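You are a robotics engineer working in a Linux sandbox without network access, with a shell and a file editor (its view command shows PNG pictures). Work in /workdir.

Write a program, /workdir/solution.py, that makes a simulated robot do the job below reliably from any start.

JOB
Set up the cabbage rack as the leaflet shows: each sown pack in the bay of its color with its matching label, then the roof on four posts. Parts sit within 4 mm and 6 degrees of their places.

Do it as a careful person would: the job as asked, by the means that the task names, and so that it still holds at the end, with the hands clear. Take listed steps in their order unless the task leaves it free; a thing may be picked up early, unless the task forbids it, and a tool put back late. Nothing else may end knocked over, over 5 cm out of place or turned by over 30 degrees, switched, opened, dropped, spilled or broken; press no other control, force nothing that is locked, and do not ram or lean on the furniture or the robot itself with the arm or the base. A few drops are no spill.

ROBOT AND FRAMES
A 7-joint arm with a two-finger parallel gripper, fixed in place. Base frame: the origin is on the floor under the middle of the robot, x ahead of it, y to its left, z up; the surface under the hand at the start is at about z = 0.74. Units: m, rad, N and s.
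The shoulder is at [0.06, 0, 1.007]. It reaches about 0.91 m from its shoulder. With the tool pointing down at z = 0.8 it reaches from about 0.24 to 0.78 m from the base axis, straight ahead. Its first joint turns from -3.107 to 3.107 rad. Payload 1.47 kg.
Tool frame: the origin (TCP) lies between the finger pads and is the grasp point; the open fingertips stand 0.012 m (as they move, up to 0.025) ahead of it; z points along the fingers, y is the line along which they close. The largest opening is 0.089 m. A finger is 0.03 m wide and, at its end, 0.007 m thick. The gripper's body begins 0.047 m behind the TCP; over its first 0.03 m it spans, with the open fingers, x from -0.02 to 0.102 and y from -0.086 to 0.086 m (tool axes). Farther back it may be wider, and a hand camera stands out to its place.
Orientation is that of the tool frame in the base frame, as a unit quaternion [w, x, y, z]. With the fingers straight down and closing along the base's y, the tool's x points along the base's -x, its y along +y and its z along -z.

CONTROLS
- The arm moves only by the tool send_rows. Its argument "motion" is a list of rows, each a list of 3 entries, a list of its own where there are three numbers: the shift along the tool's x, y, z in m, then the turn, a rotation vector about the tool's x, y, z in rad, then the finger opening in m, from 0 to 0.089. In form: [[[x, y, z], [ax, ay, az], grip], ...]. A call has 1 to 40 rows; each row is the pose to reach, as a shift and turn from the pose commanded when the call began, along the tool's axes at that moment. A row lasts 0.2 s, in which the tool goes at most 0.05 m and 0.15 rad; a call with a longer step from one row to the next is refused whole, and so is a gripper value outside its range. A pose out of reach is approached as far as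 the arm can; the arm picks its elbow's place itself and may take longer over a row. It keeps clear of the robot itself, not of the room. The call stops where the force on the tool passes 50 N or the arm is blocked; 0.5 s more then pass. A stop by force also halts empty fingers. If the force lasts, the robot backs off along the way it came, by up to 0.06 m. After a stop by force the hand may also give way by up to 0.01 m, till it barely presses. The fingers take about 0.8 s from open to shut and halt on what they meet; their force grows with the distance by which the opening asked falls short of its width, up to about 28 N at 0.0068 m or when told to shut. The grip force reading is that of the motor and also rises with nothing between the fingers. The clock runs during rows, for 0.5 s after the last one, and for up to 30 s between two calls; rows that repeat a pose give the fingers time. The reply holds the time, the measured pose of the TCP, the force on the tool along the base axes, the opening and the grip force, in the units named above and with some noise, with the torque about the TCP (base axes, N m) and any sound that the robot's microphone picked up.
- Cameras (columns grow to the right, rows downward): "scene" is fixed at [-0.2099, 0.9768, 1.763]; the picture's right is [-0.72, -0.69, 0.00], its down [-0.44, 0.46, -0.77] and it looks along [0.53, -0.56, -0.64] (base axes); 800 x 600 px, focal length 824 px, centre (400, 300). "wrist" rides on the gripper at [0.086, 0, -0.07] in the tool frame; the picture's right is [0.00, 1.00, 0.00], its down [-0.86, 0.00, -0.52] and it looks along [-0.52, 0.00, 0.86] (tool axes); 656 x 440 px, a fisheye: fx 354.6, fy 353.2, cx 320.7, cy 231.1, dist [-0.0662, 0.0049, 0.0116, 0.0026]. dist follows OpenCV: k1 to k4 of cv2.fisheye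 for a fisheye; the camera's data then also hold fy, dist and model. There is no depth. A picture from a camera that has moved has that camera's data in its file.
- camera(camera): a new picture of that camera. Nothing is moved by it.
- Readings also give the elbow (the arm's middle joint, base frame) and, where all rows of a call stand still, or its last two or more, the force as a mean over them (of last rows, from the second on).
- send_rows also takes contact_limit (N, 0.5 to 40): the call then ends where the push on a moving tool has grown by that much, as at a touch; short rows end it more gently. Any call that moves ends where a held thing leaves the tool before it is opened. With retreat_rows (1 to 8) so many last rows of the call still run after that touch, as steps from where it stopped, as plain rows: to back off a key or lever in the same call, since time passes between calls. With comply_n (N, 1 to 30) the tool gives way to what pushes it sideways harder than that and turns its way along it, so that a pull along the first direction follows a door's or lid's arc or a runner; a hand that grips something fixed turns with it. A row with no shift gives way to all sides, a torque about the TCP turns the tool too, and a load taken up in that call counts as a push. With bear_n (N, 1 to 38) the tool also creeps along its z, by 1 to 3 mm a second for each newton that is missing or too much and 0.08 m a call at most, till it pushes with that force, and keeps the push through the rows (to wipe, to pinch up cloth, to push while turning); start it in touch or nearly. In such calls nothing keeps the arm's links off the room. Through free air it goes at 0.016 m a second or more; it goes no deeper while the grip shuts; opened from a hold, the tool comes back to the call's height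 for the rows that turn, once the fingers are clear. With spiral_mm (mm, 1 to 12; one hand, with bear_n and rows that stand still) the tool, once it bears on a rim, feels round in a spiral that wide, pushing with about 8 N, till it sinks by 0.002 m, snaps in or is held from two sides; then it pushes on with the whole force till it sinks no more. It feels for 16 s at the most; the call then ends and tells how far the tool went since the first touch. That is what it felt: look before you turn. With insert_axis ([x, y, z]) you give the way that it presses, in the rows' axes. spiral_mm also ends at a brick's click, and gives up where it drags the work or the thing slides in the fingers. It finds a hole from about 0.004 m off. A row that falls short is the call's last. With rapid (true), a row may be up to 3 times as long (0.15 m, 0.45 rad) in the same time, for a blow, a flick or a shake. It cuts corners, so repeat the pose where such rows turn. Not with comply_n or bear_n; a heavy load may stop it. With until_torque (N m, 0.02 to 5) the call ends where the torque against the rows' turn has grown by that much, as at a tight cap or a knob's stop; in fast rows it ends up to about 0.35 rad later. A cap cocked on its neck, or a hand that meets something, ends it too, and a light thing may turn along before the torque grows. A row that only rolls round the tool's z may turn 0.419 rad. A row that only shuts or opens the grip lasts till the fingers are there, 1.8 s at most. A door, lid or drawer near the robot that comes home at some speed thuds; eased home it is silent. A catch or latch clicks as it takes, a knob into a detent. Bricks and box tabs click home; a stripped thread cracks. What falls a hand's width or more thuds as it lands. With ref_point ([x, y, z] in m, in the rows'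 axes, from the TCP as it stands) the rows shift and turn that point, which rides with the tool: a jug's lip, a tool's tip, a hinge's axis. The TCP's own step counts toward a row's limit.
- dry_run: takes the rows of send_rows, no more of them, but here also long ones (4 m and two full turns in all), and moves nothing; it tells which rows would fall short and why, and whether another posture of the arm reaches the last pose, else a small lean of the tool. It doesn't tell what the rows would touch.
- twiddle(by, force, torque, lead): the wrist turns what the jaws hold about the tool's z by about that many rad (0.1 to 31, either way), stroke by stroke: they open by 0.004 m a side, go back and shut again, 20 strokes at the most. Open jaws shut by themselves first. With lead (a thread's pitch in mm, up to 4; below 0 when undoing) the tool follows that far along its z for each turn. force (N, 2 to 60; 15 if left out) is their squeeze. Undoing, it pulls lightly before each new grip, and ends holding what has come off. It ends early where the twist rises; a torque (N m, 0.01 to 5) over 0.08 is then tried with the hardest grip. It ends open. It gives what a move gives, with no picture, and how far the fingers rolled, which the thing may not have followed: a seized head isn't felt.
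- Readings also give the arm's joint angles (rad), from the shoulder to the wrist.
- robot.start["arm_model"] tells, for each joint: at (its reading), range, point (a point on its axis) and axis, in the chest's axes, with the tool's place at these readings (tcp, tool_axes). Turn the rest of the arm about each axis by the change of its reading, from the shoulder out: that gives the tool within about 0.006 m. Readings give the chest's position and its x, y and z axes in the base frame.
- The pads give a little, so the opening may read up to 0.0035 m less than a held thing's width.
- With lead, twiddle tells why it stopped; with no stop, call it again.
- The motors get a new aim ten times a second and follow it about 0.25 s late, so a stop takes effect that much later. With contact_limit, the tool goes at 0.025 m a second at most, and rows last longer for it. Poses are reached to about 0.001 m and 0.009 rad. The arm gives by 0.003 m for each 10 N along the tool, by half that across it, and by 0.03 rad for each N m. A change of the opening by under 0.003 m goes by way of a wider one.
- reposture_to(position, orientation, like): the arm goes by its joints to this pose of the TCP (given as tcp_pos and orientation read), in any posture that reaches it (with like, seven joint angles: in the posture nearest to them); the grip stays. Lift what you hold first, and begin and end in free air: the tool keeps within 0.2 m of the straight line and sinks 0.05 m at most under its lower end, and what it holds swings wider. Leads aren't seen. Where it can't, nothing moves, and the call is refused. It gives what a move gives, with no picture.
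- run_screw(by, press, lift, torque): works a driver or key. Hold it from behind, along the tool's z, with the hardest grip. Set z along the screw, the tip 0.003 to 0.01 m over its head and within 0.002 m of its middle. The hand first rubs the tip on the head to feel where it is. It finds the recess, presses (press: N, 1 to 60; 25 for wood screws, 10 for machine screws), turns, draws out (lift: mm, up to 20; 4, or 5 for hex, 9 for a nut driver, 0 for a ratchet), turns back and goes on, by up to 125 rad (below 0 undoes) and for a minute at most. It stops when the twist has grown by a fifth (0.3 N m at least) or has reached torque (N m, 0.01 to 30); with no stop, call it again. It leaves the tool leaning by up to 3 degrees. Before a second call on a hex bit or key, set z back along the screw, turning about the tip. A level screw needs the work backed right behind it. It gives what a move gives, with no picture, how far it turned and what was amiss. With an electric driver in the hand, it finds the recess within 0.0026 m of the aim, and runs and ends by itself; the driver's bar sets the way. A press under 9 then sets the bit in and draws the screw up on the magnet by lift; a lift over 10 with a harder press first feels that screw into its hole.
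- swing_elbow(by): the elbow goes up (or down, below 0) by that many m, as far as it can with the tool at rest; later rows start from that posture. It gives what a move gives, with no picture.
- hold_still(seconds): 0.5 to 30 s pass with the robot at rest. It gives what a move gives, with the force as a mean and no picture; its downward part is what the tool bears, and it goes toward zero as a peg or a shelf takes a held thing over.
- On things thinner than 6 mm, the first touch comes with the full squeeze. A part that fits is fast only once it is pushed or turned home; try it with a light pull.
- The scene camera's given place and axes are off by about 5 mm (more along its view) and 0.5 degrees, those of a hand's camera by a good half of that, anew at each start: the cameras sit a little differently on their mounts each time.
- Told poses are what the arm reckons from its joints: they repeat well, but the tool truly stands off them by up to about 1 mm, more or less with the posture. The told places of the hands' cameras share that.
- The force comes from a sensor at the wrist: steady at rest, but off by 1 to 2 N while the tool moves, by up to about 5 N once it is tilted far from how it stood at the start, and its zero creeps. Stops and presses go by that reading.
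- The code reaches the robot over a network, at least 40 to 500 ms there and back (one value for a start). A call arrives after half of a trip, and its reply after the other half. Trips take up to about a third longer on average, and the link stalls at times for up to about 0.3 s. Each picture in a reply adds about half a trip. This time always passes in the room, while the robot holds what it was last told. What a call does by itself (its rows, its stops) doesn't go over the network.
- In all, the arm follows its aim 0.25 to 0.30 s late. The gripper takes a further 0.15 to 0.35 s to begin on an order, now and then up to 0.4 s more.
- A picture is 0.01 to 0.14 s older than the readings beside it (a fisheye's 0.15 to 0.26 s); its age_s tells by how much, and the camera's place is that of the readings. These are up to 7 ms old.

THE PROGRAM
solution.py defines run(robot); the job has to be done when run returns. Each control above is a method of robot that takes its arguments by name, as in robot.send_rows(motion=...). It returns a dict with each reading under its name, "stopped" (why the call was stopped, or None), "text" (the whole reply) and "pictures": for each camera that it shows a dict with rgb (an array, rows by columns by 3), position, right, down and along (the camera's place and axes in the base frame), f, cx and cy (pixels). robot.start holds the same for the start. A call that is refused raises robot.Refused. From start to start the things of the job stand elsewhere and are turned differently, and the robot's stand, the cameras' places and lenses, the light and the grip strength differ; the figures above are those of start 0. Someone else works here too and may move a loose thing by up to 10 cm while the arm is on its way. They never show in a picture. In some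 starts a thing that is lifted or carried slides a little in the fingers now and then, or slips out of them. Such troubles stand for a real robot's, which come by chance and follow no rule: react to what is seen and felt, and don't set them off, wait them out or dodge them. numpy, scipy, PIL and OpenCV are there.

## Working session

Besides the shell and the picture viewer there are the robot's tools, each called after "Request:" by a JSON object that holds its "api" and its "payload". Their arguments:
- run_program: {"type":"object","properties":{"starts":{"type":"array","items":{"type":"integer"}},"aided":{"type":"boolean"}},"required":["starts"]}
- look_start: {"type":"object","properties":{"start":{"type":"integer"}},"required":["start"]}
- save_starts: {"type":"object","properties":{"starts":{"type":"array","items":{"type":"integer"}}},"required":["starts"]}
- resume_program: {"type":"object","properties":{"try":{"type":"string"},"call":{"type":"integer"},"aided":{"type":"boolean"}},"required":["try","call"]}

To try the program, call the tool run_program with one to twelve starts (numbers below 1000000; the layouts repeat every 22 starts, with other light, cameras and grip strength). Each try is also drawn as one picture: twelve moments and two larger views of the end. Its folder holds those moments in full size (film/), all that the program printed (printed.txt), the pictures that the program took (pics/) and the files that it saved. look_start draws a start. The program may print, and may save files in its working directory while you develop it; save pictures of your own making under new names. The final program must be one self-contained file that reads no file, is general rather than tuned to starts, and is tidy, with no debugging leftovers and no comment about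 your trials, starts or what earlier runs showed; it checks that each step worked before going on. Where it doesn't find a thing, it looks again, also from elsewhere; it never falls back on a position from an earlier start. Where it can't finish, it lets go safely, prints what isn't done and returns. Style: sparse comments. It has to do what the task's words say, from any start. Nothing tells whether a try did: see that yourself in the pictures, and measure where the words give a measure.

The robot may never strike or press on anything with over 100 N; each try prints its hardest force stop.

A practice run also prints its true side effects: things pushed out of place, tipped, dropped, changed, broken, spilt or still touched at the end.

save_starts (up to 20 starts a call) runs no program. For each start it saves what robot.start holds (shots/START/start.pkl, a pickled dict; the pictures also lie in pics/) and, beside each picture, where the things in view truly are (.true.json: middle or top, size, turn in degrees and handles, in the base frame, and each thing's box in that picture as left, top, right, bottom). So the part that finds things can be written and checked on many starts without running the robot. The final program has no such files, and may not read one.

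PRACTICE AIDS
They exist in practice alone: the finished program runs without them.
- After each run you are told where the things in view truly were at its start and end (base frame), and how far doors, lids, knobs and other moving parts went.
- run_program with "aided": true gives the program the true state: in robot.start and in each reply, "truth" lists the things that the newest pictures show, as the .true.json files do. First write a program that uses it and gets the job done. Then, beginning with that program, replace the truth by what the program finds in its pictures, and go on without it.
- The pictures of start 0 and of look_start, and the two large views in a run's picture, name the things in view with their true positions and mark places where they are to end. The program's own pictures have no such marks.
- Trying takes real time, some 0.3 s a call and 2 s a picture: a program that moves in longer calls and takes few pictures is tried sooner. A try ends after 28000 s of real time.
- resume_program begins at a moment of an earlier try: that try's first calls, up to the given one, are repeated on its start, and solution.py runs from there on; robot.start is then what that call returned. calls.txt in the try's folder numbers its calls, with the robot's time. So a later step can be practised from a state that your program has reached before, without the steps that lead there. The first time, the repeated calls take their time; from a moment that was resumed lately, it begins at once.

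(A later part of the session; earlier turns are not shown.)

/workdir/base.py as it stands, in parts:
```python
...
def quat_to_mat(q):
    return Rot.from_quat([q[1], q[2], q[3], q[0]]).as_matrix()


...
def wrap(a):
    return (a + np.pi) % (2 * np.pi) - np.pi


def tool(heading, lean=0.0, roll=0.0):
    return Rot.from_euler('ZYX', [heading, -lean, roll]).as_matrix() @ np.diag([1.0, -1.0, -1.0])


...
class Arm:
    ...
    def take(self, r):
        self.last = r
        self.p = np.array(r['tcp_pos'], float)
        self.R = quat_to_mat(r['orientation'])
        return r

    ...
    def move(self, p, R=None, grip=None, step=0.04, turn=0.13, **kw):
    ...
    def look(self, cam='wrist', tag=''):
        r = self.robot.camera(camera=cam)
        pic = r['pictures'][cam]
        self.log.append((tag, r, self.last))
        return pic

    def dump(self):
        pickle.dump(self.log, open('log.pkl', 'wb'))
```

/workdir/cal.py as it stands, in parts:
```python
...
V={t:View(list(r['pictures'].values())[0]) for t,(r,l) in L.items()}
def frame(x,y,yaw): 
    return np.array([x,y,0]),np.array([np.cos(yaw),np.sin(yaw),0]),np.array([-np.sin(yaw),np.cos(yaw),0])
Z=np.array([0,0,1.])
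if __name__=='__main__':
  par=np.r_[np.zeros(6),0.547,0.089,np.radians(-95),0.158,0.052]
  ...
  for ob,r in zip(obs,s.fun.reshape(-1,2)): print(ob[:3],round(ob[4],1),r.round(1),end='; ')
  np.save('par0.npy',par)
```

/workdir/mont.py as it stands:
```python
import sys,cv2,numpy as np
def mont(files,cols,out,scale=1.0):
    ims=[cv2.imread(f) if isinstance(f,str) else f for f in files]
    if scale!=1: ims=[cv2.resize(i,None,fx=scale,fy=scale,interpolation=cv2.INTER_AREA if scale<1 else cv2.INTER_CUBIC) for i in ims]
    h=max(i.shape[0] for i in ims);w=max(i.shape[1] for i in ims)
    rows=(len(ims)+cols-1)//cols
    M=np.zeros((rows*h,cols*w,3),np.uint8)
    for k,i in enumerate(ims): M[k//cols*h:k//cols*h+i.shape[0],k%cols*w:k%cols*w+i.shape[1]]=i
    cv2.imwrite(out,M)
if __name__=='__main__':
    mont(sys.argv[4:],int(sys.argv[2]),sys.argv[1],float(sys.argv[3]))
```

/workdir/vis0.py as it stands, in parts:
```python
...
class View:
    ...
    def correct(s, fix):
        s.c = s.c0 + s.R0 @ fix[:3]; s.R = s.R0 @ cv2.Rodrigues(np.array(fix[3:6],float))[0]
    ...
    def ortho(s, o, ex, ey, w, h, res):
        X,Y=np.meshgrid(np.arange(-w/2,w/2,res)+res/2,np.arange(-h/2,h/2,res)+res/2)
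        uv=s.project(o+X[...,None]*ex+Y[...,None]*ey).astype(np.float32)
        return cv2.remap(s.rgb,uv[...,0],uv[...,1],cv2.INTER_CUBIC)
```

```bash
cd /workdir; cat > meas.py <<'E'
from cal import *
par=np.load('par0.npy')
for v in V.values():
    if v.k is not None: v.correct(par[:6])
def grid(im,w,h,res,step=0.01):
    im=im[::-1,:,::-1].copy()
    for k in range(-30,31):
        x=int(round((k*step+w/2)/res)); y=int(round((h/2-k*step)/res))
        c=(0,255,255) if k==0 else (255,255,0)
        cv2.line(im,(x,0),(x,8),c,1);cv2.line(im,(0,y),(8,y),c,1)
        cv2.putText(im,str(k*10),(x-8,20),0,0.3,c);cv2.putText(im,str(k*10),(10,y+3),0,0.3,c)
    return im
def edges(v,o,e,n,half,wid,ch,thr,res=0.0001):
    im=v.ortho(o,e,n,2*half,wid,res).astype(float)
    pr=(im@np.array(ch,float)).mean(0); g=ndi.gaussian_filter1d(pr,3,order=1)*10
    a=np.abs(g); k=[i for i in range(1,len(a)-1) if a[i]>thr and a[i]>=a[i-1] and a[i]>a[i+1]]
    return ' '.join('%.1f%s'%(((i+.5)*res-half)*1000,'+' if g[i]>0 else '-') for i in k)
if __name__=='__main__':
    o,ex,ey=frame(*par[6:9]); o=o+0.78*Z
    for t in ['r1','r2','r6','r7']:
        print(t,'x',edges(V[t],o+0.02*ey,ex,ey,0.19,0.02,[1,0,0],14))
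        print(t,'y',edges(V[t],o,ey,ex,0.085,0.01,[1,0,0],14))
    print('tags',edges(V['r2'],o-0.069*ey,ex,ey,0.19,0.004,[1,0,-1],14))
    print('tags y',edges(V['r2'],o-0.056*ex,ey,ex,0.09,0.02,[1,-1,0],14),'|',edges(V['r2'],o+0.056*ex,ey,ex,0.09,0.02,[1,0,-1],14))
    o,ex,ey=frame(0.347,0.1035,np.radians(-90))
    for z in (0.748,0.750,0.752,0.754):
      for t in ['roof0','roof1','roof2']:
        print(z,t,'x',edges(V[t],o+z*Z+0.02*ey,ex,ey,0.19,0.02,[1,0,-1],12),' y',edges(V[t],o+z*Z+0.05*ex,ey,ex,0.085,0.02,[1,0,-1],10))
    print('bar',edges(V['roof1'],o+.774*Z,ex,ey,0.03,0.02,[1,0,-1],12),'|',edges(V['roof1'],o+.774*Z,ey,ex,0.09,0.01,[1,0,-1],10))
    ims=[grid(V['roof0'].ortho(o+0.752*Z,ex,ey,0.38,0.17,0.0005),0.38,0.17,0.0005)]
    o,ex,ey=frame(0.388,0.5215,np.radians(84))
    for t in ['p1','p2','p3']:
        ims.append(grid(V[t].ortho(o+0.798*Z,ey,-ex,0.15,0.068,0.0002),0.15,0.068,0.0002))
        print(t,'long',edges(V[t],o+.798*Z,ey,ex,0.07,0.014,[1,-1,0],14))
        for y in (-.041,0,.042): print(t,'across',y,edges(V[t],o+.798*Z+y*ey,ex,ey,0.03,0.003,[1,-1,0],14))
    o,ex,ey=frame(0.477,-0.357,np.radians(-29))
    ims.append(grid(V['l4'].ortho(o+0.742*Z,ex,ey,0.15,0.068,0.0002),0.15,0.068,0.0002))
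    o,ex,ey=frame(0.458,-0.344,np.radians(-80))
    ims.append(grid(V['q4'].ortho(o+0.75*Z,ex,ey,0.225,0.102,0.0003),0.225,0.102,0.0003))
    mont(ims,2,'tmp/a.png')
E
python3 meas.py
```

```text
r1 x -175.1+ -136.2- -96.8+ -78.4- -38.6+ -20.0- 18.1+ 19.7+ 38.3- 69.8+ 77.6+ 96.2- 135.7+ 175.3-
r1 y -76.1+ -60.5- 55.1+ 60.6+ 75.4-
r2 x -175.2+ -135.8- -96.8+ -78.1- -68.5- -38.8+ -19.9- -17.4- 16.6+ 19.3+ 37.9- 77.1+ 96.1- 135.3+ 174.8-
r2 y -76.5+ -75.8+ -61.3- 60.1+ 74.8- 76.4-
r6 x -175.1+ -135.7- -125.4- -96.2+ -77.4- -40.9+ -38.3+ -19.4- 6.7+ 19.9+ 38.6- 56.0- 78.1+ 96.8- 136.5+ 176.1- 187.5-
r6 y -76.1+ -61.8- -60.4- 55.1+ 57.9+ 60.9+ 75.2-
r7 x -154.3+ -153.5+ -135.6- -96.2+ -77.6- -38.4+ -19.7- 19.6+ 38.3- 43.6- 76.9+ 78.0+ 96.3- 131.8+ 136.0+ 175.3-
r7 y -76.2+ -60.4- 57.3+ 61.1+ 75.2-
tags -175.3+ -141.4- -91.8+ -33.8- -25.5+ 24.4- 32.5- 82.7+ 90.8- 141.1+ 174.8-
tags y -76.2+ -62.0- | -76.4- -62.3+ -61.8+ 60.2+ 75.8-
0.748 roof0 x -178.6+ -177.8+ -138.3- -137.7- -12.6+ 9.8- 136.4+ 176.8-  y -70.5+ -58.8- 56.8+ 69.6-
0.748 roof1 x -179.9+ -139.2- -12.8+ -11.3+ 11.0- 138.6+ 179.2-  y -72.4+ -60.4- 56.8+ 69.9-
0.748 roof2 x -8.4+ 21.7- 137.6+ 138.7+ 139.9+ 179.4- 180.9-  y -71.0+ -58.9- 57.4+ 69.7-
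0.75 roof0 x -177.2+ -176.4+ -137.3- -136.7- -12.4+ 9.7- 135.4+ 175.7-  y -69.9+ -58.2- 56.6+ 69.2-
0.75 roof1 x -177.8+ -137.6- -12.6+ -11.2+ 10.8- 137.0+ 176.9-  y -70.5+ -58.8- 57.1+ 70.1-
0.75 roof2 x -9.1+ 20.7- 135.6+ 136.7+ 137.9+ 177.1- 178.4-  y -70.2+ -58.2- 57.0+ 69.1-
0.752 roof0 x -175.9+ -175.2+ -136.3- -135.7- -12.3+ 9.7- 134.5+ 174.4-  y -69.2+ -57.5- 56.5+ 69.0-
0.752 roof1 x -175.8+ -136.0- -12.6+ -11.1+ 10.8- 135.4+ 174.9-  y -68.7+ -57.1- 57.4+ 70.2-
0.752 roof2 x -9.8+ 19.8- 133.6+ 134.7+ 135.9+ 174.7- 176.1-  y -69.5+ -57.8- 56.5+ 68.5-
0.754 roof0 x -174.7+ -173.8+ -135.3- -134.7- -12.2+ 9.7- 133.6+ 173.2-  y -68.5+ -56.9- 56.3+ 68.7-
0.754 roof1 x -173.6+ -134.2- -12.3+ -11.1+ 10.6- 133.8+ 172.8-  y -66.8+ -55.4- 57.8+ 70.4-
0.754 roof2 x -10.4+ 18.8- 131.6+ 132.6+ 133.8+ 172.2- 173.7-  y -68.9+ -57.2- 56.0+ 67.7-
bar -10.3+ 9.8- | -77.5+ -76.9+ 68.9- 71.5-
p1 long -62.2+ -58.4- -22.3+ -18.2- 18.8+ 22.7- 37.3+ 40.1- 47.1+ 49.6- 60.2+ 62.5-
p1 across -0.041 -21.8+ -19.4- -15.4- 17.9+ 20.5-
p1 across 0 -21.8+ -19.2- -15.0- 18.2+
p1 across 0.042 -21.6+ -19.3- -17.5+ 13.8+ 16.6- 18.3+
p2 long -65.2+ -62.3+ -59.8- -22.4+ -18.5- 18.9+ 22.7- 37.2+ 40.0- 46.9+ 49.8- 59.8+ 63.2-
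p2 across -0.041 -21.1+ -18.2- 18.7+ 21.3-
p2 across 0 -20.9+ -18.4- 18.9+ 21.4-
p2 across 0.042 -20.6+ -18.3- -16.5+ -13.6- 14.6+ 17.4- 19.3+ 21.7-
p3 long -62.5+ -59.9- -23.0+ -18.9- 18.3+ 22.2- 36.6+ 39.4- 46.5+ 49.0- 59.7+ 62.0-
p3 across -0.041 -21.1+ -18.5- 18.7+ 21.4-
p3 across 0 -21.1+ -18.4- 18.9+ 21.4-
p3 across 0.042 -20.7+ -18.5- -16.8+ -13.7- 14.6+ 17.4- 19.1+ 21.5-
```

View /workdir/tmp/a.png

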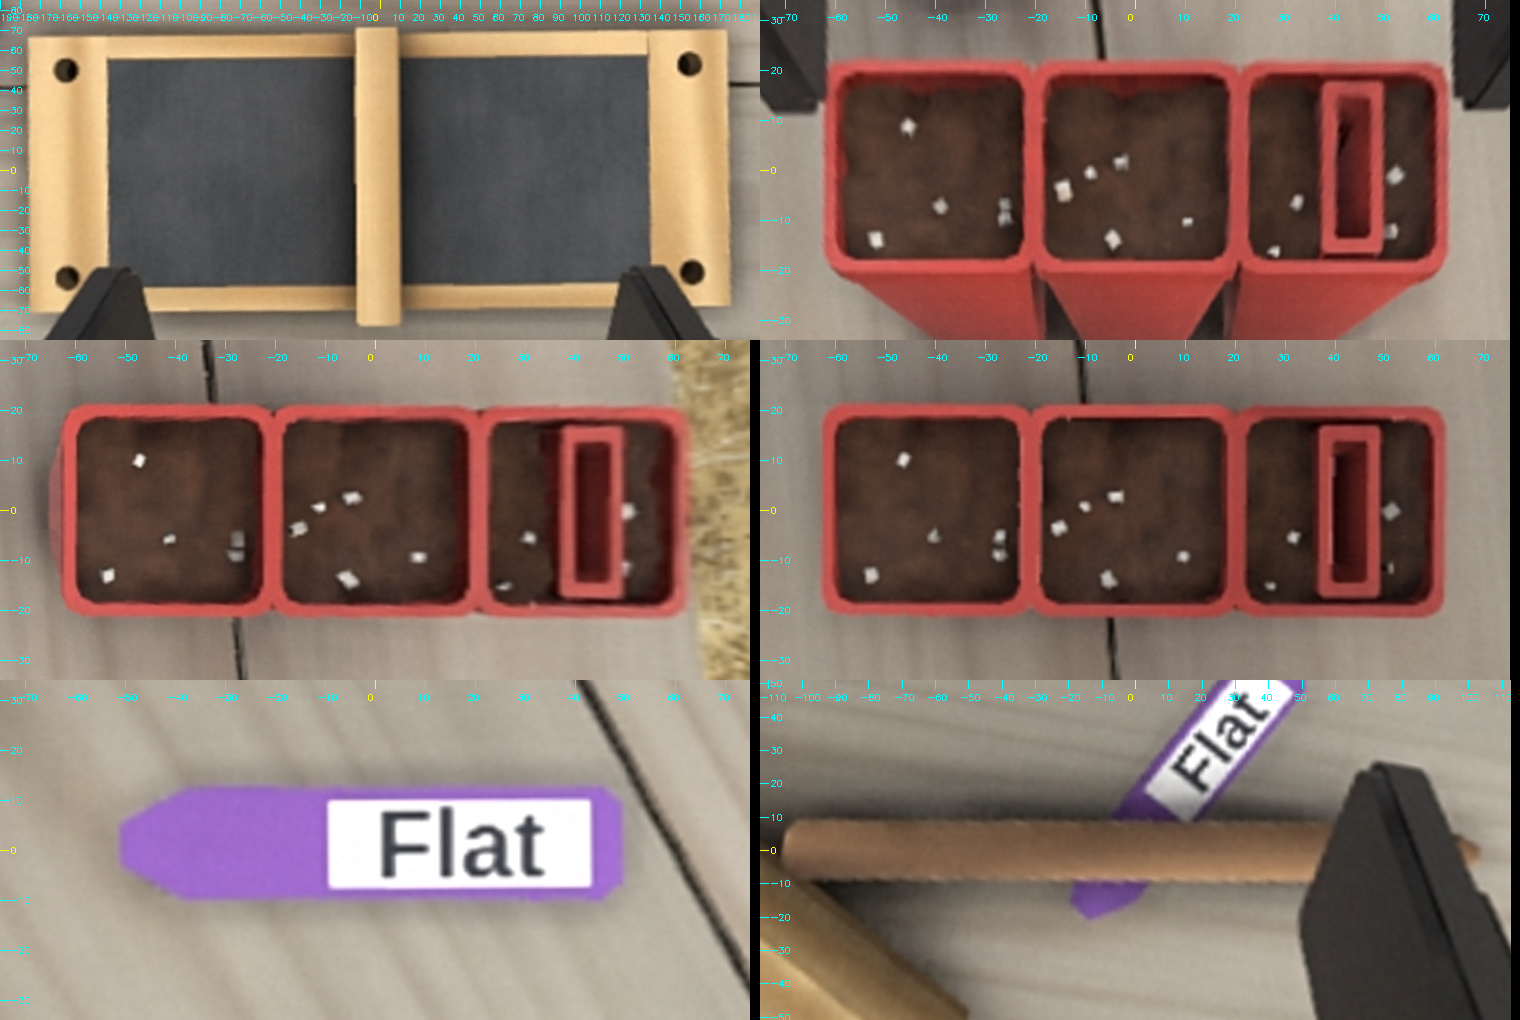

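```bash
cd /workdir
cat > meas2.py <<'E'
from meas import *
exec(open('base.py').read())
ims=[]
for t in ['g0.000','g0.030','g0.050','g0.089']:
    l=L[t][1]; R=quat_to_mat(l['orientation']); p=np.array(l['tcp_pos'])
    im=V[t].ortho(p+0.015*R[:,0],R[:,1],R[:,2],0.18,0.09,0.0004)
    im=(255*(im/255.)**0.55).astype(np.uint8)
    ims.append(grid(im,0.18,0.09,0.0004))
o,ex,ey=frame(0.651,-0.233,np.radians(-68))
ims.append(grid(V['q0'].ortho(o+.78*Z,ex,ey,0.225,0.1125,0.0005),0.225,0.1125,0.0005))
for t in ['q0','q3']: print(t,edges(V[t],o+.78*Z+0.018*ey,ex,ey,0.12,0.005,[1,0,-1],10),'|',edges(V[t],o+.78*Z-0.088*ex,ey,ex,0.05,0.005,[1,0,-1],10))
ims.append(grid(V['q3'].ortho(o+.9*Z,ex,Z,0.225,0.1125,0.0005),0.225,0.1125,0.0005))
ims.append(grid(V['q2'].ortho(o+.93*Z+0.024*ex,ex,Z,0.18,0.09,0.0004),0.18,0.09,0.0004))
o,ex,ey=frame(0.417,-0.216,np.radians(-119))
ims.append(grid(V['l2'].ortho(o+.776*Z,ex,ey,0.225,0.1125,0.0005),0.225,0.1125,0.0005))
for t in ['l0','l2','q3']: print(t,edges(V[t],o+.776*Z+0.014*ey,ex,ey,0.11,0.005,[1,0,-1],10),'|',edges(V[t],o+.776*Z+0.079*ex,ey,ex,0.05,0.004,[1,0,0],10))
L1={t:r for t,r in pickle.load(open('runs/002_start0/log.pkl','rb'))}
v=View(L1['lab1']['pictures']['wrist'],par[:6])
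ims.append(grid(v.ortho(o+.81*Z,ex,Z,0.225,0.1125,0.0005),0.225,0.1125,0.0005))
o,ex,ey=frame(0.651,-0.233,np.radians(-68))
v=View(L1['post2']['pictures']['wrist'],par[:6])
ims[5]=grid(v.ortho(o+.93*Z,ex,Z,0.18,0.09,0.0004),0.18,0.09,0.0004)
mont(ims,3,'tmp/a.png')
# leaflet position relative to rack in scene views
import json
ims=[]
for s in [0,2,4,8,9,10,12,14,15,17,18,19]:
    d=pickle.load(open(f'shots/{s}/start.pkl','rb')); v=View(d['pictures']['scene'])
    t=[t for t in json.load(open(f'shots/{s}/pics/000_scene.true.json'))['things'] if t['name']=='rack base'][0]
    o,ex,ey=frame(*t['centre'][:2],np.radians(t['yaw']))
    im=v.ortho(o+.74*Z+0.1*ey,ex,ey,0.7,0.4,0.002)[::-1,:,::-1].copy()
    for y in (0.1,0.15,0.2): cv2.line(im,(0,int((0.3-y)/0.002)),(350,int((0.3-y)/0.002)),(255,255,0),1)
    for x in (-.2,0,.2): cv2.line(im,(int((x+.35)/.002),0),(int((x+.35)/.002),200),(255,255,0),1)
    ims.append(im)
mont(ims,4,'tmp/b.png')
E
python3 meas2.py
```

```text
q0 -97.3+ 93.1- 94.2- | -34.6+ 35.9-
q3 -96.8+ 65.4- 94.1- | -38.9+ -38.2+ 36.3-
l0 -89.8+ -89.0+ 86.5- 108.5- | -24.8+ -23.4- 1.6- 2.6+ 25.2- 28.6+
l2 -86.0+ -85.2+ 86.5- | -25.2+ -2.6- -1.4+ 24.8-
q3 -89.5+ 63.6- | 8.1- 15.6+ 47.0+
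```

View /workdir/tmp/a.png

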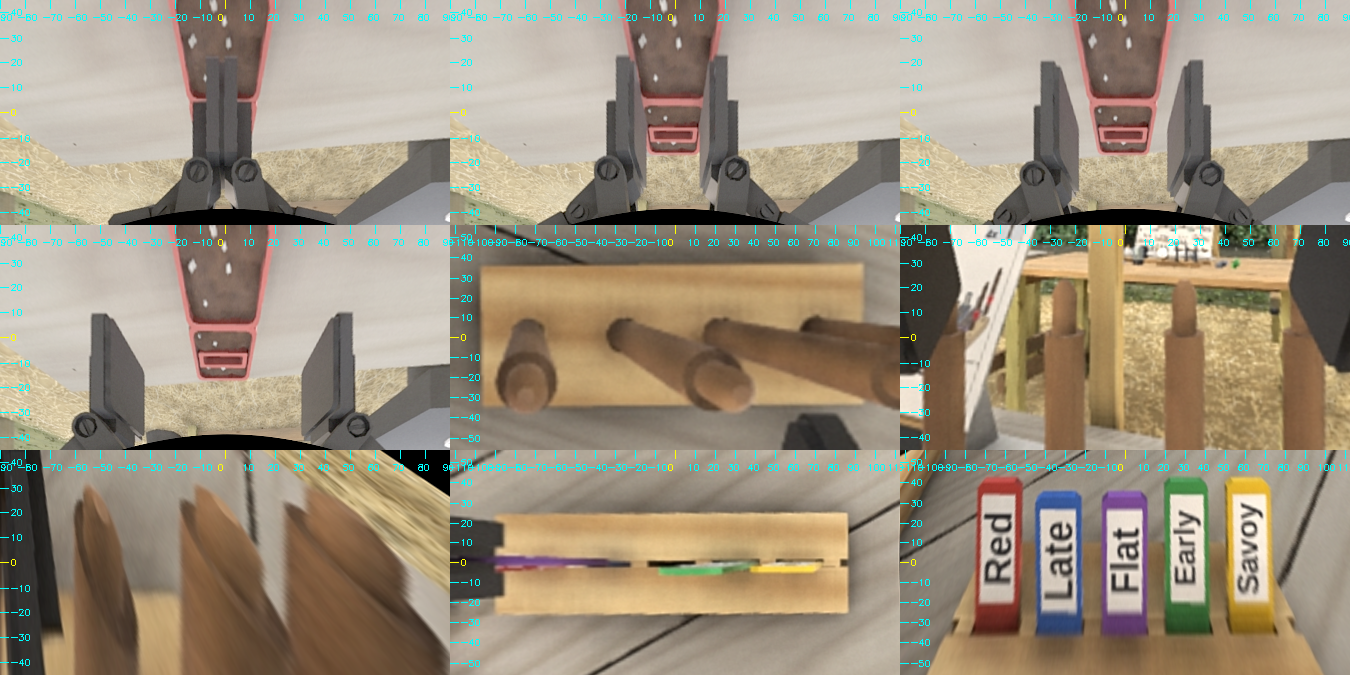

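View /workdir/tmp/b.png

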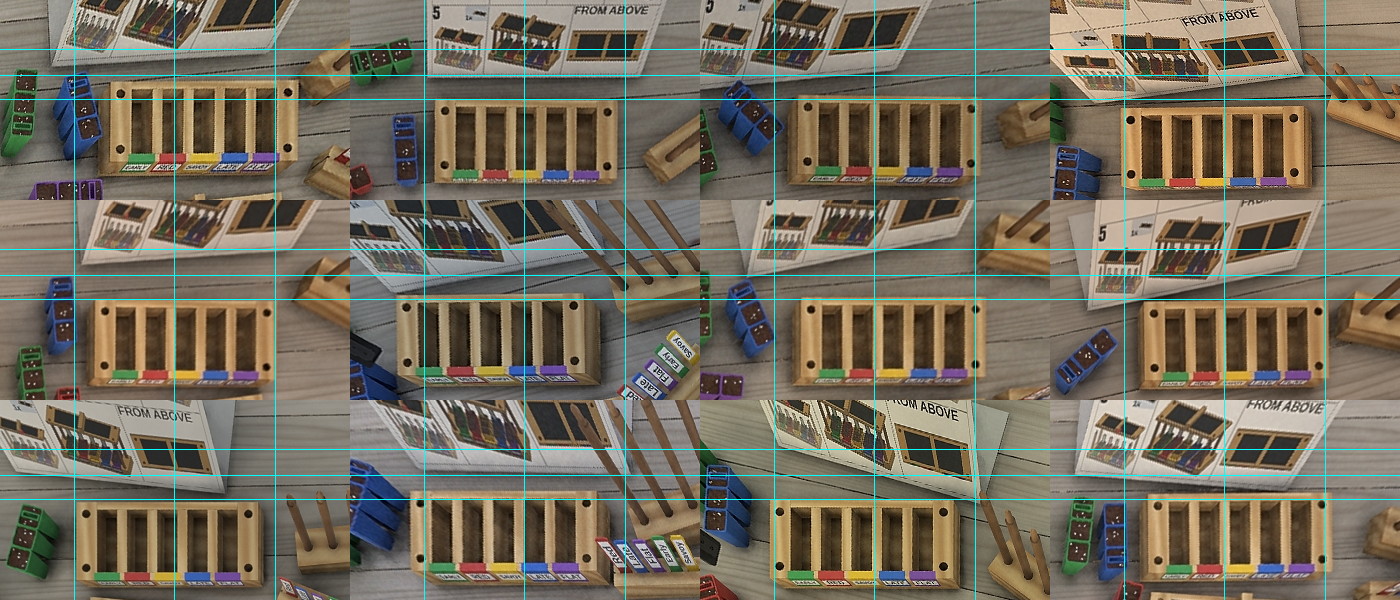

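```bash
cd /workdir
cat > exp3.py <<'E'

def run(robot):
    a = Arm(robot)
    D = np.radians
    T = {t['name']: t for t in robot.start['truth']} if isinstance(robot.start['truth'], list) else {t['name']: t for t in robot.start['truth']['things']}
    a.log.append(('start', robot.start, robot.start))
    S = np.array([0.06, 0, 0])
    def go(p, h, lean):
        p = np.array(p, float)
        q7 = a.last['joint angles'][6]
        h0 = np.arctan2(-a.R[0, 1], a.R[1, 1]) + np.pi
        th0 = np.arctan2(a.p[1], a.p[0] - .06); th = np.arctan2(p[1], p[0] - .06)
        d = (th + wrap(h - th)) - (th0 + (wrap(h0 - th0) if abs(q7) < 2 else -np.sign(q7) * ((-np.sign(q7) * (h0 - th0)) % (2 * np.pi))))
        if abs(d) > 2:
            a.move(a.p, Rot.from_euler('z', d / 2).as_matrix() @ a.R)
        r = a.move(p, tool(h, lean))
        if np.linalg.norm(a.p - p) > 0.005:
            print('short', p, a.p, r['joint angles']); raise SystemExit
    def view(p, h, lean, tag):
        go(p, h, lean); a.look(tag=tag)
    def az(c): return np.arctan2(c[1], c[0] - .06)
    def u(t): return np.array([np.cos(t), np.sin(t), 0])
    try:
        a.move([a.p[0], a.p[1], 1.1])
        rack = T['rack base']; c = np.array(rack['centre']); t0 = az(c); yaw = D(rack['yaw']) + np.pi / 2
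        for d in (38, -34, 0):
            view(S + 0.42 * u(t0 + D(d)) + [0, 0, 1.1], t0 + D(d), D(40), 'over%d' % d)
        view(c + [0, 0, .24] - .03 * u(yaw), yaw, D(30), 'cal0')
        view(c + [0, 0, .24] - .03 * u(yaw), yaw + D(90), D(0), 'cal1')
        view(c + [0, 0, .24] - .03 * u(yaw), yaw - D(90), D(0), 'cal2')
        view(c + [0, 0, .14] - .02 * u(yaw), yaw, D(0), 'cal3')
        go(c + [0, 0, .28] - .05 * u(yaw), yaw, D(20))
        c = np.array(T['purple stake label']['centre']); h = D(T['purple stake label']['yaw']) + np.pi / 2
        go(c + [0, 0, .24] - .05 * u(h), h, D(20))
        view(c + [0, 0, .13] - .1 * u(h), h, D(40), 'labels')
        go(c + [0, 0, .24] - .05 * u(h), h, D(20))
        ps = np.mean([t['centre'] for t in (robot.start['truth'] if isinstance(robot.start['truth'], list) else robot.start['truth']['things']) if t['name'] == 'roof post'], 0)
        view(ps + [0, 0, .18] - .05 * u(az(ps)), az(ps), D(30), 'posts')
        c = np.array(T['rack roof']['centre'])
        go(c + [0, 0, .28], az(c), D(10))
        view(c + [0, 0, .17], az(c), D(10), 'roof')
        go(c + [0, 0, .28], az(c), D(10))
        for n in ('blue', 'yellow'):
            c = np.array(T[n + ' cell pack']['centre']); r = np.linalg.norm((c - S)[:2])
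            view(S + min(r - .03, .72) * u(az(c)) + [0, 0, .98], az(c), D(40), n)
        if abs(T['rack base']['centre'][0] - 0.547) < 1e-4 and abs(T['rack base']['centre'][1] - 0.089) < 1e-4:
            p = np.array([0.55, 0.2, 0.98]); R = tool(0.1, D(20))
            for k in range(4):
                a.move(p, R); print('conv', np.round((a.p - p) * 1000, 1), np.round(Rot.from_matrix(a.R @ R.T).as_rotvec() * 1000))
            for ax in range(3):
                for s in (1, 1, 1, -1, -1, -1):
                    p0, R0 = a.p, a.R
                    a.move(a.p + np.eye(3)[ax] * s * 0.0007)
                    print('step', ax, s, np.round((a.p - p0) * 1000, 1), np.round(Rot.from_matrix(a.R @ R0.T).as_rotvec() * 1000))
            for s in (1, 1, 1, -1, -1, -1):
                p0, R0 = a.p, a.R
                a.move(a.p, Rot.from_rotvec([0.004 * s, 0, 0]).as_matrix() @ a.R)
                print('rot', s, np.round((a.p - p0) * 1000, 1), np.round(Rot.from_matrix(a.R @ R0.T).as_rotvec() * 1000))
    except SystemExit:
        pass
    finally:
        a.dump()
E
cat base.py exp3.py > solution.py
```

```text
(no output)
```

Request:
{"api": "run_program", "payload": {"starts": [0,24,54,58], "aided": true}}

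```text
start 0: the program ran to its end; ended at 88 s after 60 calls; force stops 0; side effects: none; picture: runs/005_start0/film.png
truly, at the start (base frame, m): rack base middle [0.547, 0.089, 0.76], turned -95.0 degrees; green cell pack middle [0.6, 0.431, 0.769], turned 80.0 degrees; green stake label middle [0.403, -0.245, 0.796], turned -119.0 degrees; red cell pack middle [0.388, 0.521, 0.769], turned 84.0 degrees; red stake label middle [0.45, -0.161, 0.796], turned -119.0 degrees; yellow cell pack middle [0.659, 0.564, 0.769], turned 53.0 degrees; yellow stake label middle [0.387, -0.273, 0.796], turned -119.0 degrees; blue cell pack middle [0.582, 0.323, 0.769], turned -81.0 degrees; blue stake label middle [0.432, -0.187, 0.796], turned -119.0 degrees; purple cell pack middle [0.427, 0.364, 0.769], turned 177.0 degrees; purple stake label middle [0.416, -0.215, 0.796], turned -119.0 degrees; roof post middle [0.624, -0.166, 0.849], turned -68.0 degrees; roof post middle [0.642, -0.21, 0.849], turned -68.0 degrees; roof post middle [0.66, -0.255, 0.849], turned -68.0 degrees; roof post middle [0.678, -0.299, 0.849], turned -68.0 degrees; rack roof middle [0.347, 0.103, 0.757], turned -90.0 degrees
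truly, at the end (base frame, m): rack base middle [0.547, 0.089, 0.76], turned -95.0 degrees; green cell pack middle [0.6, 0.431, 0.769], turned 80.0 degrees; green stake label middle [0.403, -0.245, 0.796], turned -119.0 degrees; red cell pack middle [0.388, 0.521, 0.769], turned 84.0 degrees; red stake label middle [0.45, -0.161, 0.796], turned -119.0 degrees; yellow cell pack middle [0.659, 0.564, 0.769], turned 53.0 degrees; yellow stake label middle [0.387, -0.273, 0.796], turned -119.0 degrees; blue cell pack middle [0.582, 0.323, 0.769], turned -81.0 degrees; blue stake label middle [0.432, -0.187, 0.796], turned -119.0 degrees; purple cell pack middle [0.427, 0.364, 0.769], turned 177.0 degrees; purple stake label middle [0.416, -0.215, 0.796], turned -119.0 degrees; roof post middle [0.624, -0.166, 0.849], turned -68.0 degrees; roof post middle [0.642, -0.21, 0.849], turned -68.0 degrees; roof post middle [0.66, -0.255, 0.849], turned -68.0 degrees; roof post middle [0.678, -0.299, 0.849], turned -68.0 degrees; rack roof middle [0.347, 0.103, 0.757], turned -90.0 degrees
conv [ 1.6 -0.8  0.5] [2. 3. 2.]
conv [-0.6  0.4 -0.4] [-4. -4.  5.]
conv [ 0.1 -0.2 -0.1] [ 1.  1. -4.]
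conv [0.8 0.5 0.8] [2. 3. 4.]
step 0 1 [ 0.  -0.1  0. ] [0. 0. 0.]
step 0 1 [ 1.  -0.8 -0.1] [0. 0. 0.]
step 0 1 [ 0.8  0.5 -0.1] [0. 0. 0.]
step 0 -1 [-0.1  0.1  0. ] [0. 0. 0.]
step 0 -1 [-1.4  0.3  0.1] [0. 0. 0.]
step 0 -1 [ 0.1 -0.2  0. ] [0. 0. 0.]
step 1 1 [-0.7  0.6 -0.2] [0. 0. 0.]
step 1 1 [0.  0.1 0. ] [0. 0. 0.]
step 1 1 [0.2 1.4 0.2] [0. 0. 0.]
step 1 -1 [ 0.1 -1.5  0.1] [2. 0. 0.]
step 1 -1 [-0.1  0.1  0. ] [-2. -0. -0.]
step 1 -1 [-0.2 -1.7 -0.1] [0. 0. 0.]
step 2 1 [-0.1  0.3  0. ] [0. 0. 0.]
step 2 1 [ 0.2 -0.1  1. ] [0. 0. 0.]
step 2 1 [-0.8  0.8  0.9] [0. 0. 0.]
step 2 -1 [-0.1  0.  -0.9] [0. 0. 0.]
step 2 -1 [-0.1  0.   0. ] [0. 0. 0.]
step 2 -1 [ 0.3  0.  -1.2] [0. 0. 0.]
rot 1 [ 0.1 -0.1  0. ] [0. 0. 0.]
rot 1 [-0.2  0.2  0. ] [ 5. -8. -1.]
rot 1 [0.7 0.2 0. ] [7. 9. 1.]
rot -1 [ 0.2 -0.1  0.2] [ 0. -2. -0.]
rot -1 [ 0.  -0.1  0. ] [-8. -7. -1.]
rot -1 [ 0.2 -0.5 -0.3] [-5.  8.  1.]

start 24: the program ran to its end; ended at 47 s after 32 calls; force stops 0; side effects: none; picture: runs/005_start24/film.png
truly, at the start (base frame, m): rack base middle [0.638, 0.131, 0.76], turned -94.0 degrees; green cell pack middle [0.805, 0.398, 0.769], turned 13.0 degrees; green stake label middle [0.422, -0.201, 0.796], turned -83.0 degrees; red cell pack middle [0.568, 0.493, 0.769], turned 18.0 degrees; red stake label middle [0.41, -0.105, 0.796], turned -83.0 degrees; yellow cell pack middle [0.702, 0.536, 0.769], turned -102.0 degrees; yellow stake label middle [0.426, -0.232, 0.796], turned -83.0 degrees; blue cell pack middle [0.629, 0.363, 0.769], turned -91.0 degrees; blue stake label middle [0.411, -0.138, 0.796], turned -83.0 degrees; purple cell pack middle [0.409, 0.531, 0.769], turned 21.0 degrees; purple stake label middle [0.416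, -0.169, 0.796], turned -83.0 degrees; roof post middle [0.582, -0.141, 0.849], turned -59.0 degrees; roof post middle [0.607, -0.182, 0.849], turned -59.0 degrees; roof post middle [0.632, -0.223, 0.849], turned -59.0 degrees; roof post middle [0.656, -0.264, 0.849], turned -59.0 degrees; rack roof middle [0.403, 0.152, 0.757], turned -88.0 degrees
truly, at the end (base frame, m): rack base middle [0.638, 0.131, 0.76], turned -94.0 degrees; green cell pack middle [0.805, 0.398, 0.769], turned 13.0 degrees; green stake label middle [0.422, -0.201, 0.796], turned -83.0 degrees; red cell pack middle [0.568, 0.493, 0.769], turned 18.0 degrees; red stake label middle [0.41, -0.105, 0.796], turned -83.0 degrees; yellow cell pack middle [0.702, 0.536, 0.769], turned -102.0 degrees; blue cell pack middle [0.629, 0.363, 0.769], turned -91.0 degrees; blue stake label middle [0.411, -0.138, 0.796], turned -83.0 degrees; purple cell pack middle [0.409, 0.531, 0.769], turned 21.0 degrees; roof post middle [0.607, -0.182, 0.849], turned -59.0 degrees; roof post middle [0.632, -0.223, 0.849], turned -59.0 degrees; roof post middle [0.656, -0.264, 0.849], turned -59.0 degrees; rack roof middle [0.403, 0.152, 0.757], turned -88.0 degrees

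start 54: the program ran to its end; ended at 44 s after 31 calls; force stops 0; side effects: none; picture: runs/005_start54/film.png
truly, at the start (base frame, m): rack base middle [0.398, 0.467, 0.76], turned -59.0 degrees; green cell pack middle [0.217, 0.773, 0.769], turned 77.0 degrees; green stake label middle [0.52, 0.121, 0.796], turned -12.0 degrees; red cell pack middle [0.069, 0.52, 0.769], turned -42.0 degrees; red stake label middle [0.426, 0.141, 0.796], turned -12.0 degrees; yellow cell pack middle [-0.049, 0.753, 0.769], turned 96.0 degrees; yellow stake label middle [0.552, 0.114, 0.796], turned -12.0 degrees; blue cell pack middle [0.187, 0.61, 0.769], turned -47.0 degrees; blue stake label middle [0.457, 0.132, 0.796], turned -12.0 degrees; purple cell pack middle [0.013, 0.59, 0.769], turned -68.0 degrees; purple stake label middle [0.488, 0.125, 0.796], turned -12.0 degrees; roof post middle [0.602, 0.298, 0.849], turned -44.0 degrees; roof post middle [0.636, 0.264, 0.849], turned -44.0 degrees; roof post middle [0.671, 0.23, 0.849], turned -44.0 degrees; roof post middle [0.705, 0.197, 0.849], turned -44.0 degrees; rack roof middle [0.257, 0.303, 0.757], turned -47.0 degrees
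truly, at the end (base frame, m): rack base middle [0.398, 0.467, 0.76], turned -59.0 degrees; green cell pack middle [0.217, 0.773, 0.769], turned 77.0 degrees; green stake label middle [0.52, 0.121, 0.796], turned -12.0 degrees; red cell pack middle [0.069, 0.52, 0.769], turned -42.0 degrees; red stake label middle [0.426, 0.141, 0.796], turned -12.0 degrees; yellow cell pack middle [-0.049, 0.753, 0.769], turned 96.0 degrees; yellow stake label middle [0.552, 0.114, 0.796], turned -12.0 degrees; blue cell pack middle [0.187, 0.61, 0.769], turned -47.0 degrees; blue stake label middle [0.457, 0.132, 0.796], turned -12.0 degrees; purple cell pack middle [0.013, 0.59, 0.769], turned -68.0 degrees; purple stake label middle [0.488, 0.125, 0.796], turned -12.0 degrees; roof post middle [0.602, 0.298, 0.849], turned -44.0 degrees; roof post middle [0.636, 0.264, 0.849], turned -44.0 degrees; roof post middle [0.671, 0.23, 0.849], turned -44.0 degrees; roof post middle [0.705, 0.197, 0.849], turned -44.0 degrees; rack roof middle [0.257, 0.303, 0.757], turned -47.0 degrees

start 58: the program ran to its end; ended at 61 s after 32 calls; force stops 0; side effects: none; picture: runs/005_start58/film.png
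truly, at the start (base frame, m): rack base middle [0.617, 0.144, 0.76], turned -102.0 degrees; green cell pack middle [0.726, 0.54, 0.769], turned -89.0 degrees; green stake label middle [0.404, -0.197, 0.796], turned -96.0 degrees; red cell pack middle [0.454, 0.385, 0.769], turned -89.0 degrees; red stake label middle [0.414, -0.102, 0.796], turned -96.0 degrees; yellow cell pack middle [0.508, 0.5, 0.769], turned 17.0 degrees; yellow stake label middle [0.401, -0.229, 0.796], turned -96.0 degrees; blue cell pack middle [0.637, 0.435, 0.769], turned 29.0 degrees; blue stake label middle [0.408, -0.133, 0.796], turned -96.0 degrees; purple cell pack middle [0.384, 0.508, 0.769], turned 149.0 degrees; purple stake label middle [0.405, -0.165, 0.796], turned -96.0 degrees; roof post middle [0.618, -0.105, 0.849], turned -113.0 degrees; roof post middle [0.6, -0.149, 0.849], turned -113.0 degrees; roof post middle [0.581, -0.193, 0.849], turned -113.0 degrees; roof post middle [0.562, -0.237, 0.849], turned -113.0 degrees; rack roof middle [0.416, 0.153, 0.757], turned -93.0 degrees
truly, at the end (base frame, m): rack base middle [0.617, 0.144, 0.76], turned -102.0 degrees; green cell pack middle [0.726, 0.54, 0.769], turned -89.0 degrees; green stake label middle [0.404, -0.197, 0.796], turned -96.0 degrees; red cell pack middle [0.454, 0.385, 0.769], turned -89.0 degrees; red stake label middle [0.414, -0.102, 0.796], turned -96.0 degrees; yellow cell pack middle [0.508, 0.5, 0.769], turned 17.0 degrees; yellow stake label middle [0.401, -0.229, 0.796], turned -96.0 degrees; blue cell pack middle [0.637, 0.435, 0.769], turned 29.0 degrees; blue stake label middle [0.408, -0.133, 0.796], turned -96.0 degrees; purple cell pack middle [0.384, 0.508, 0.769], turned 149.0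 degrees; purple stake label middle [0.405, -0.165, 0.796], turned -96.0 degrees; roof post middle [0.618, -0.105, 0.849], turned -113.0 degrees; roof post middle [0.6, -0.149, 0.849], turned -113.0 degrees; roof post middle [0.581, -0.193, 0.849], turned -113.0 degrees; roof post middle [0.562, -0.237, 0.849], turned -113.0 degrees; rack roof middle [0.416, 0.153, 0.757], turned -93.0 degrees
```

```bash
cd /workdir
python3 - <<'E'
import pickle,cv2,numpy as np
from mont import mont
ims=[]
for s in (24,54,58):
    L={t:r for t,r,_ in pickle.load(open(f'runs/005_start{s}/log.pkl','rb'))}
    for k in ['over38','over0','over-34','labels']:
        ims.append(L[k]['pictures']['wrist']['rgb'][:,:,::-1])
    for k,r in L.items():
        im=r['pictures']['wrist']['rgb'].reshape(-1,3).astype(float)+1
        a=np.log(im[:,0]/im[:,1]);b=np.log(im[:,2]/im[:,1])
        m=(abs(a-.05)<.15)&(abs(b+.08)<.2)&(im[:,1]>100)&(im[:,1]<200)
        print(k,int(np.median(im[m,1])),'%.3f %.3f'%(np.median(a[m]),np.median(b[m])),end=' | ')
    print()
mont(ims,4,'tmp/a.png',0.75)
mont([f'shots/{s}/pics/000_wrist.png' for s in list(range(20))+[22,23,25,32,37]],5,'tmp/b.png',0.5)
E
```

```text
start 120 0.110 -0.129 | over38 118 0.111 -0.124 | over-34 123 0.107 -0.127 | over0 132 0.108 -0.127 | cal0 122 0.105 -0.124 | cal1 138 0.100 -0.114 | cal2 132 0.102 -0.114 | cal3 126 0.114 -0.130 | labels 113 0.110 -0.131 | posts 122 0.107 -0.127 | roof 112 0.114 -0.130 | blue 118 0.106 -0.122 | yellow 111 0.108 -0.128 | 
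start 146 0.055 -0.089 | over38 157 0.060 -0.091 | over-34 147 0.050 -0.085 | over0 142 0.054 -0.089 | cal0 143 0.055 -0.091 | cal1 149 0.060 -0.091 | cal2 149 0.060 -0.093 | cal3 134 0.060 -0.098 | labels 156 0.046 -0.080 | posts 148 0.047 -0.083 | roof 147 0.063 -0.089 | blue 157 0.056 -0.091 | yellow 154 0.056 -0.093 | 
start 127 0.055 -0.120 | over38 125 0.055 -0.115 | over-34 122 0.052 -0.116 | over0 127 0.053 -0.117 | cal0 135 0.049 -0.110 | cal1 134 0.047 -0.104 | cal2 131 0.046 -0.102 | cal3 114 0.055 -0.113 | labels 121 0.052 -0.116 | posts 125 0.052 -0.115 | roof 118 0.062 -0.119 | blue 128 0.051 -0.115 | yellow 127 0.054 -0.120 | 
```

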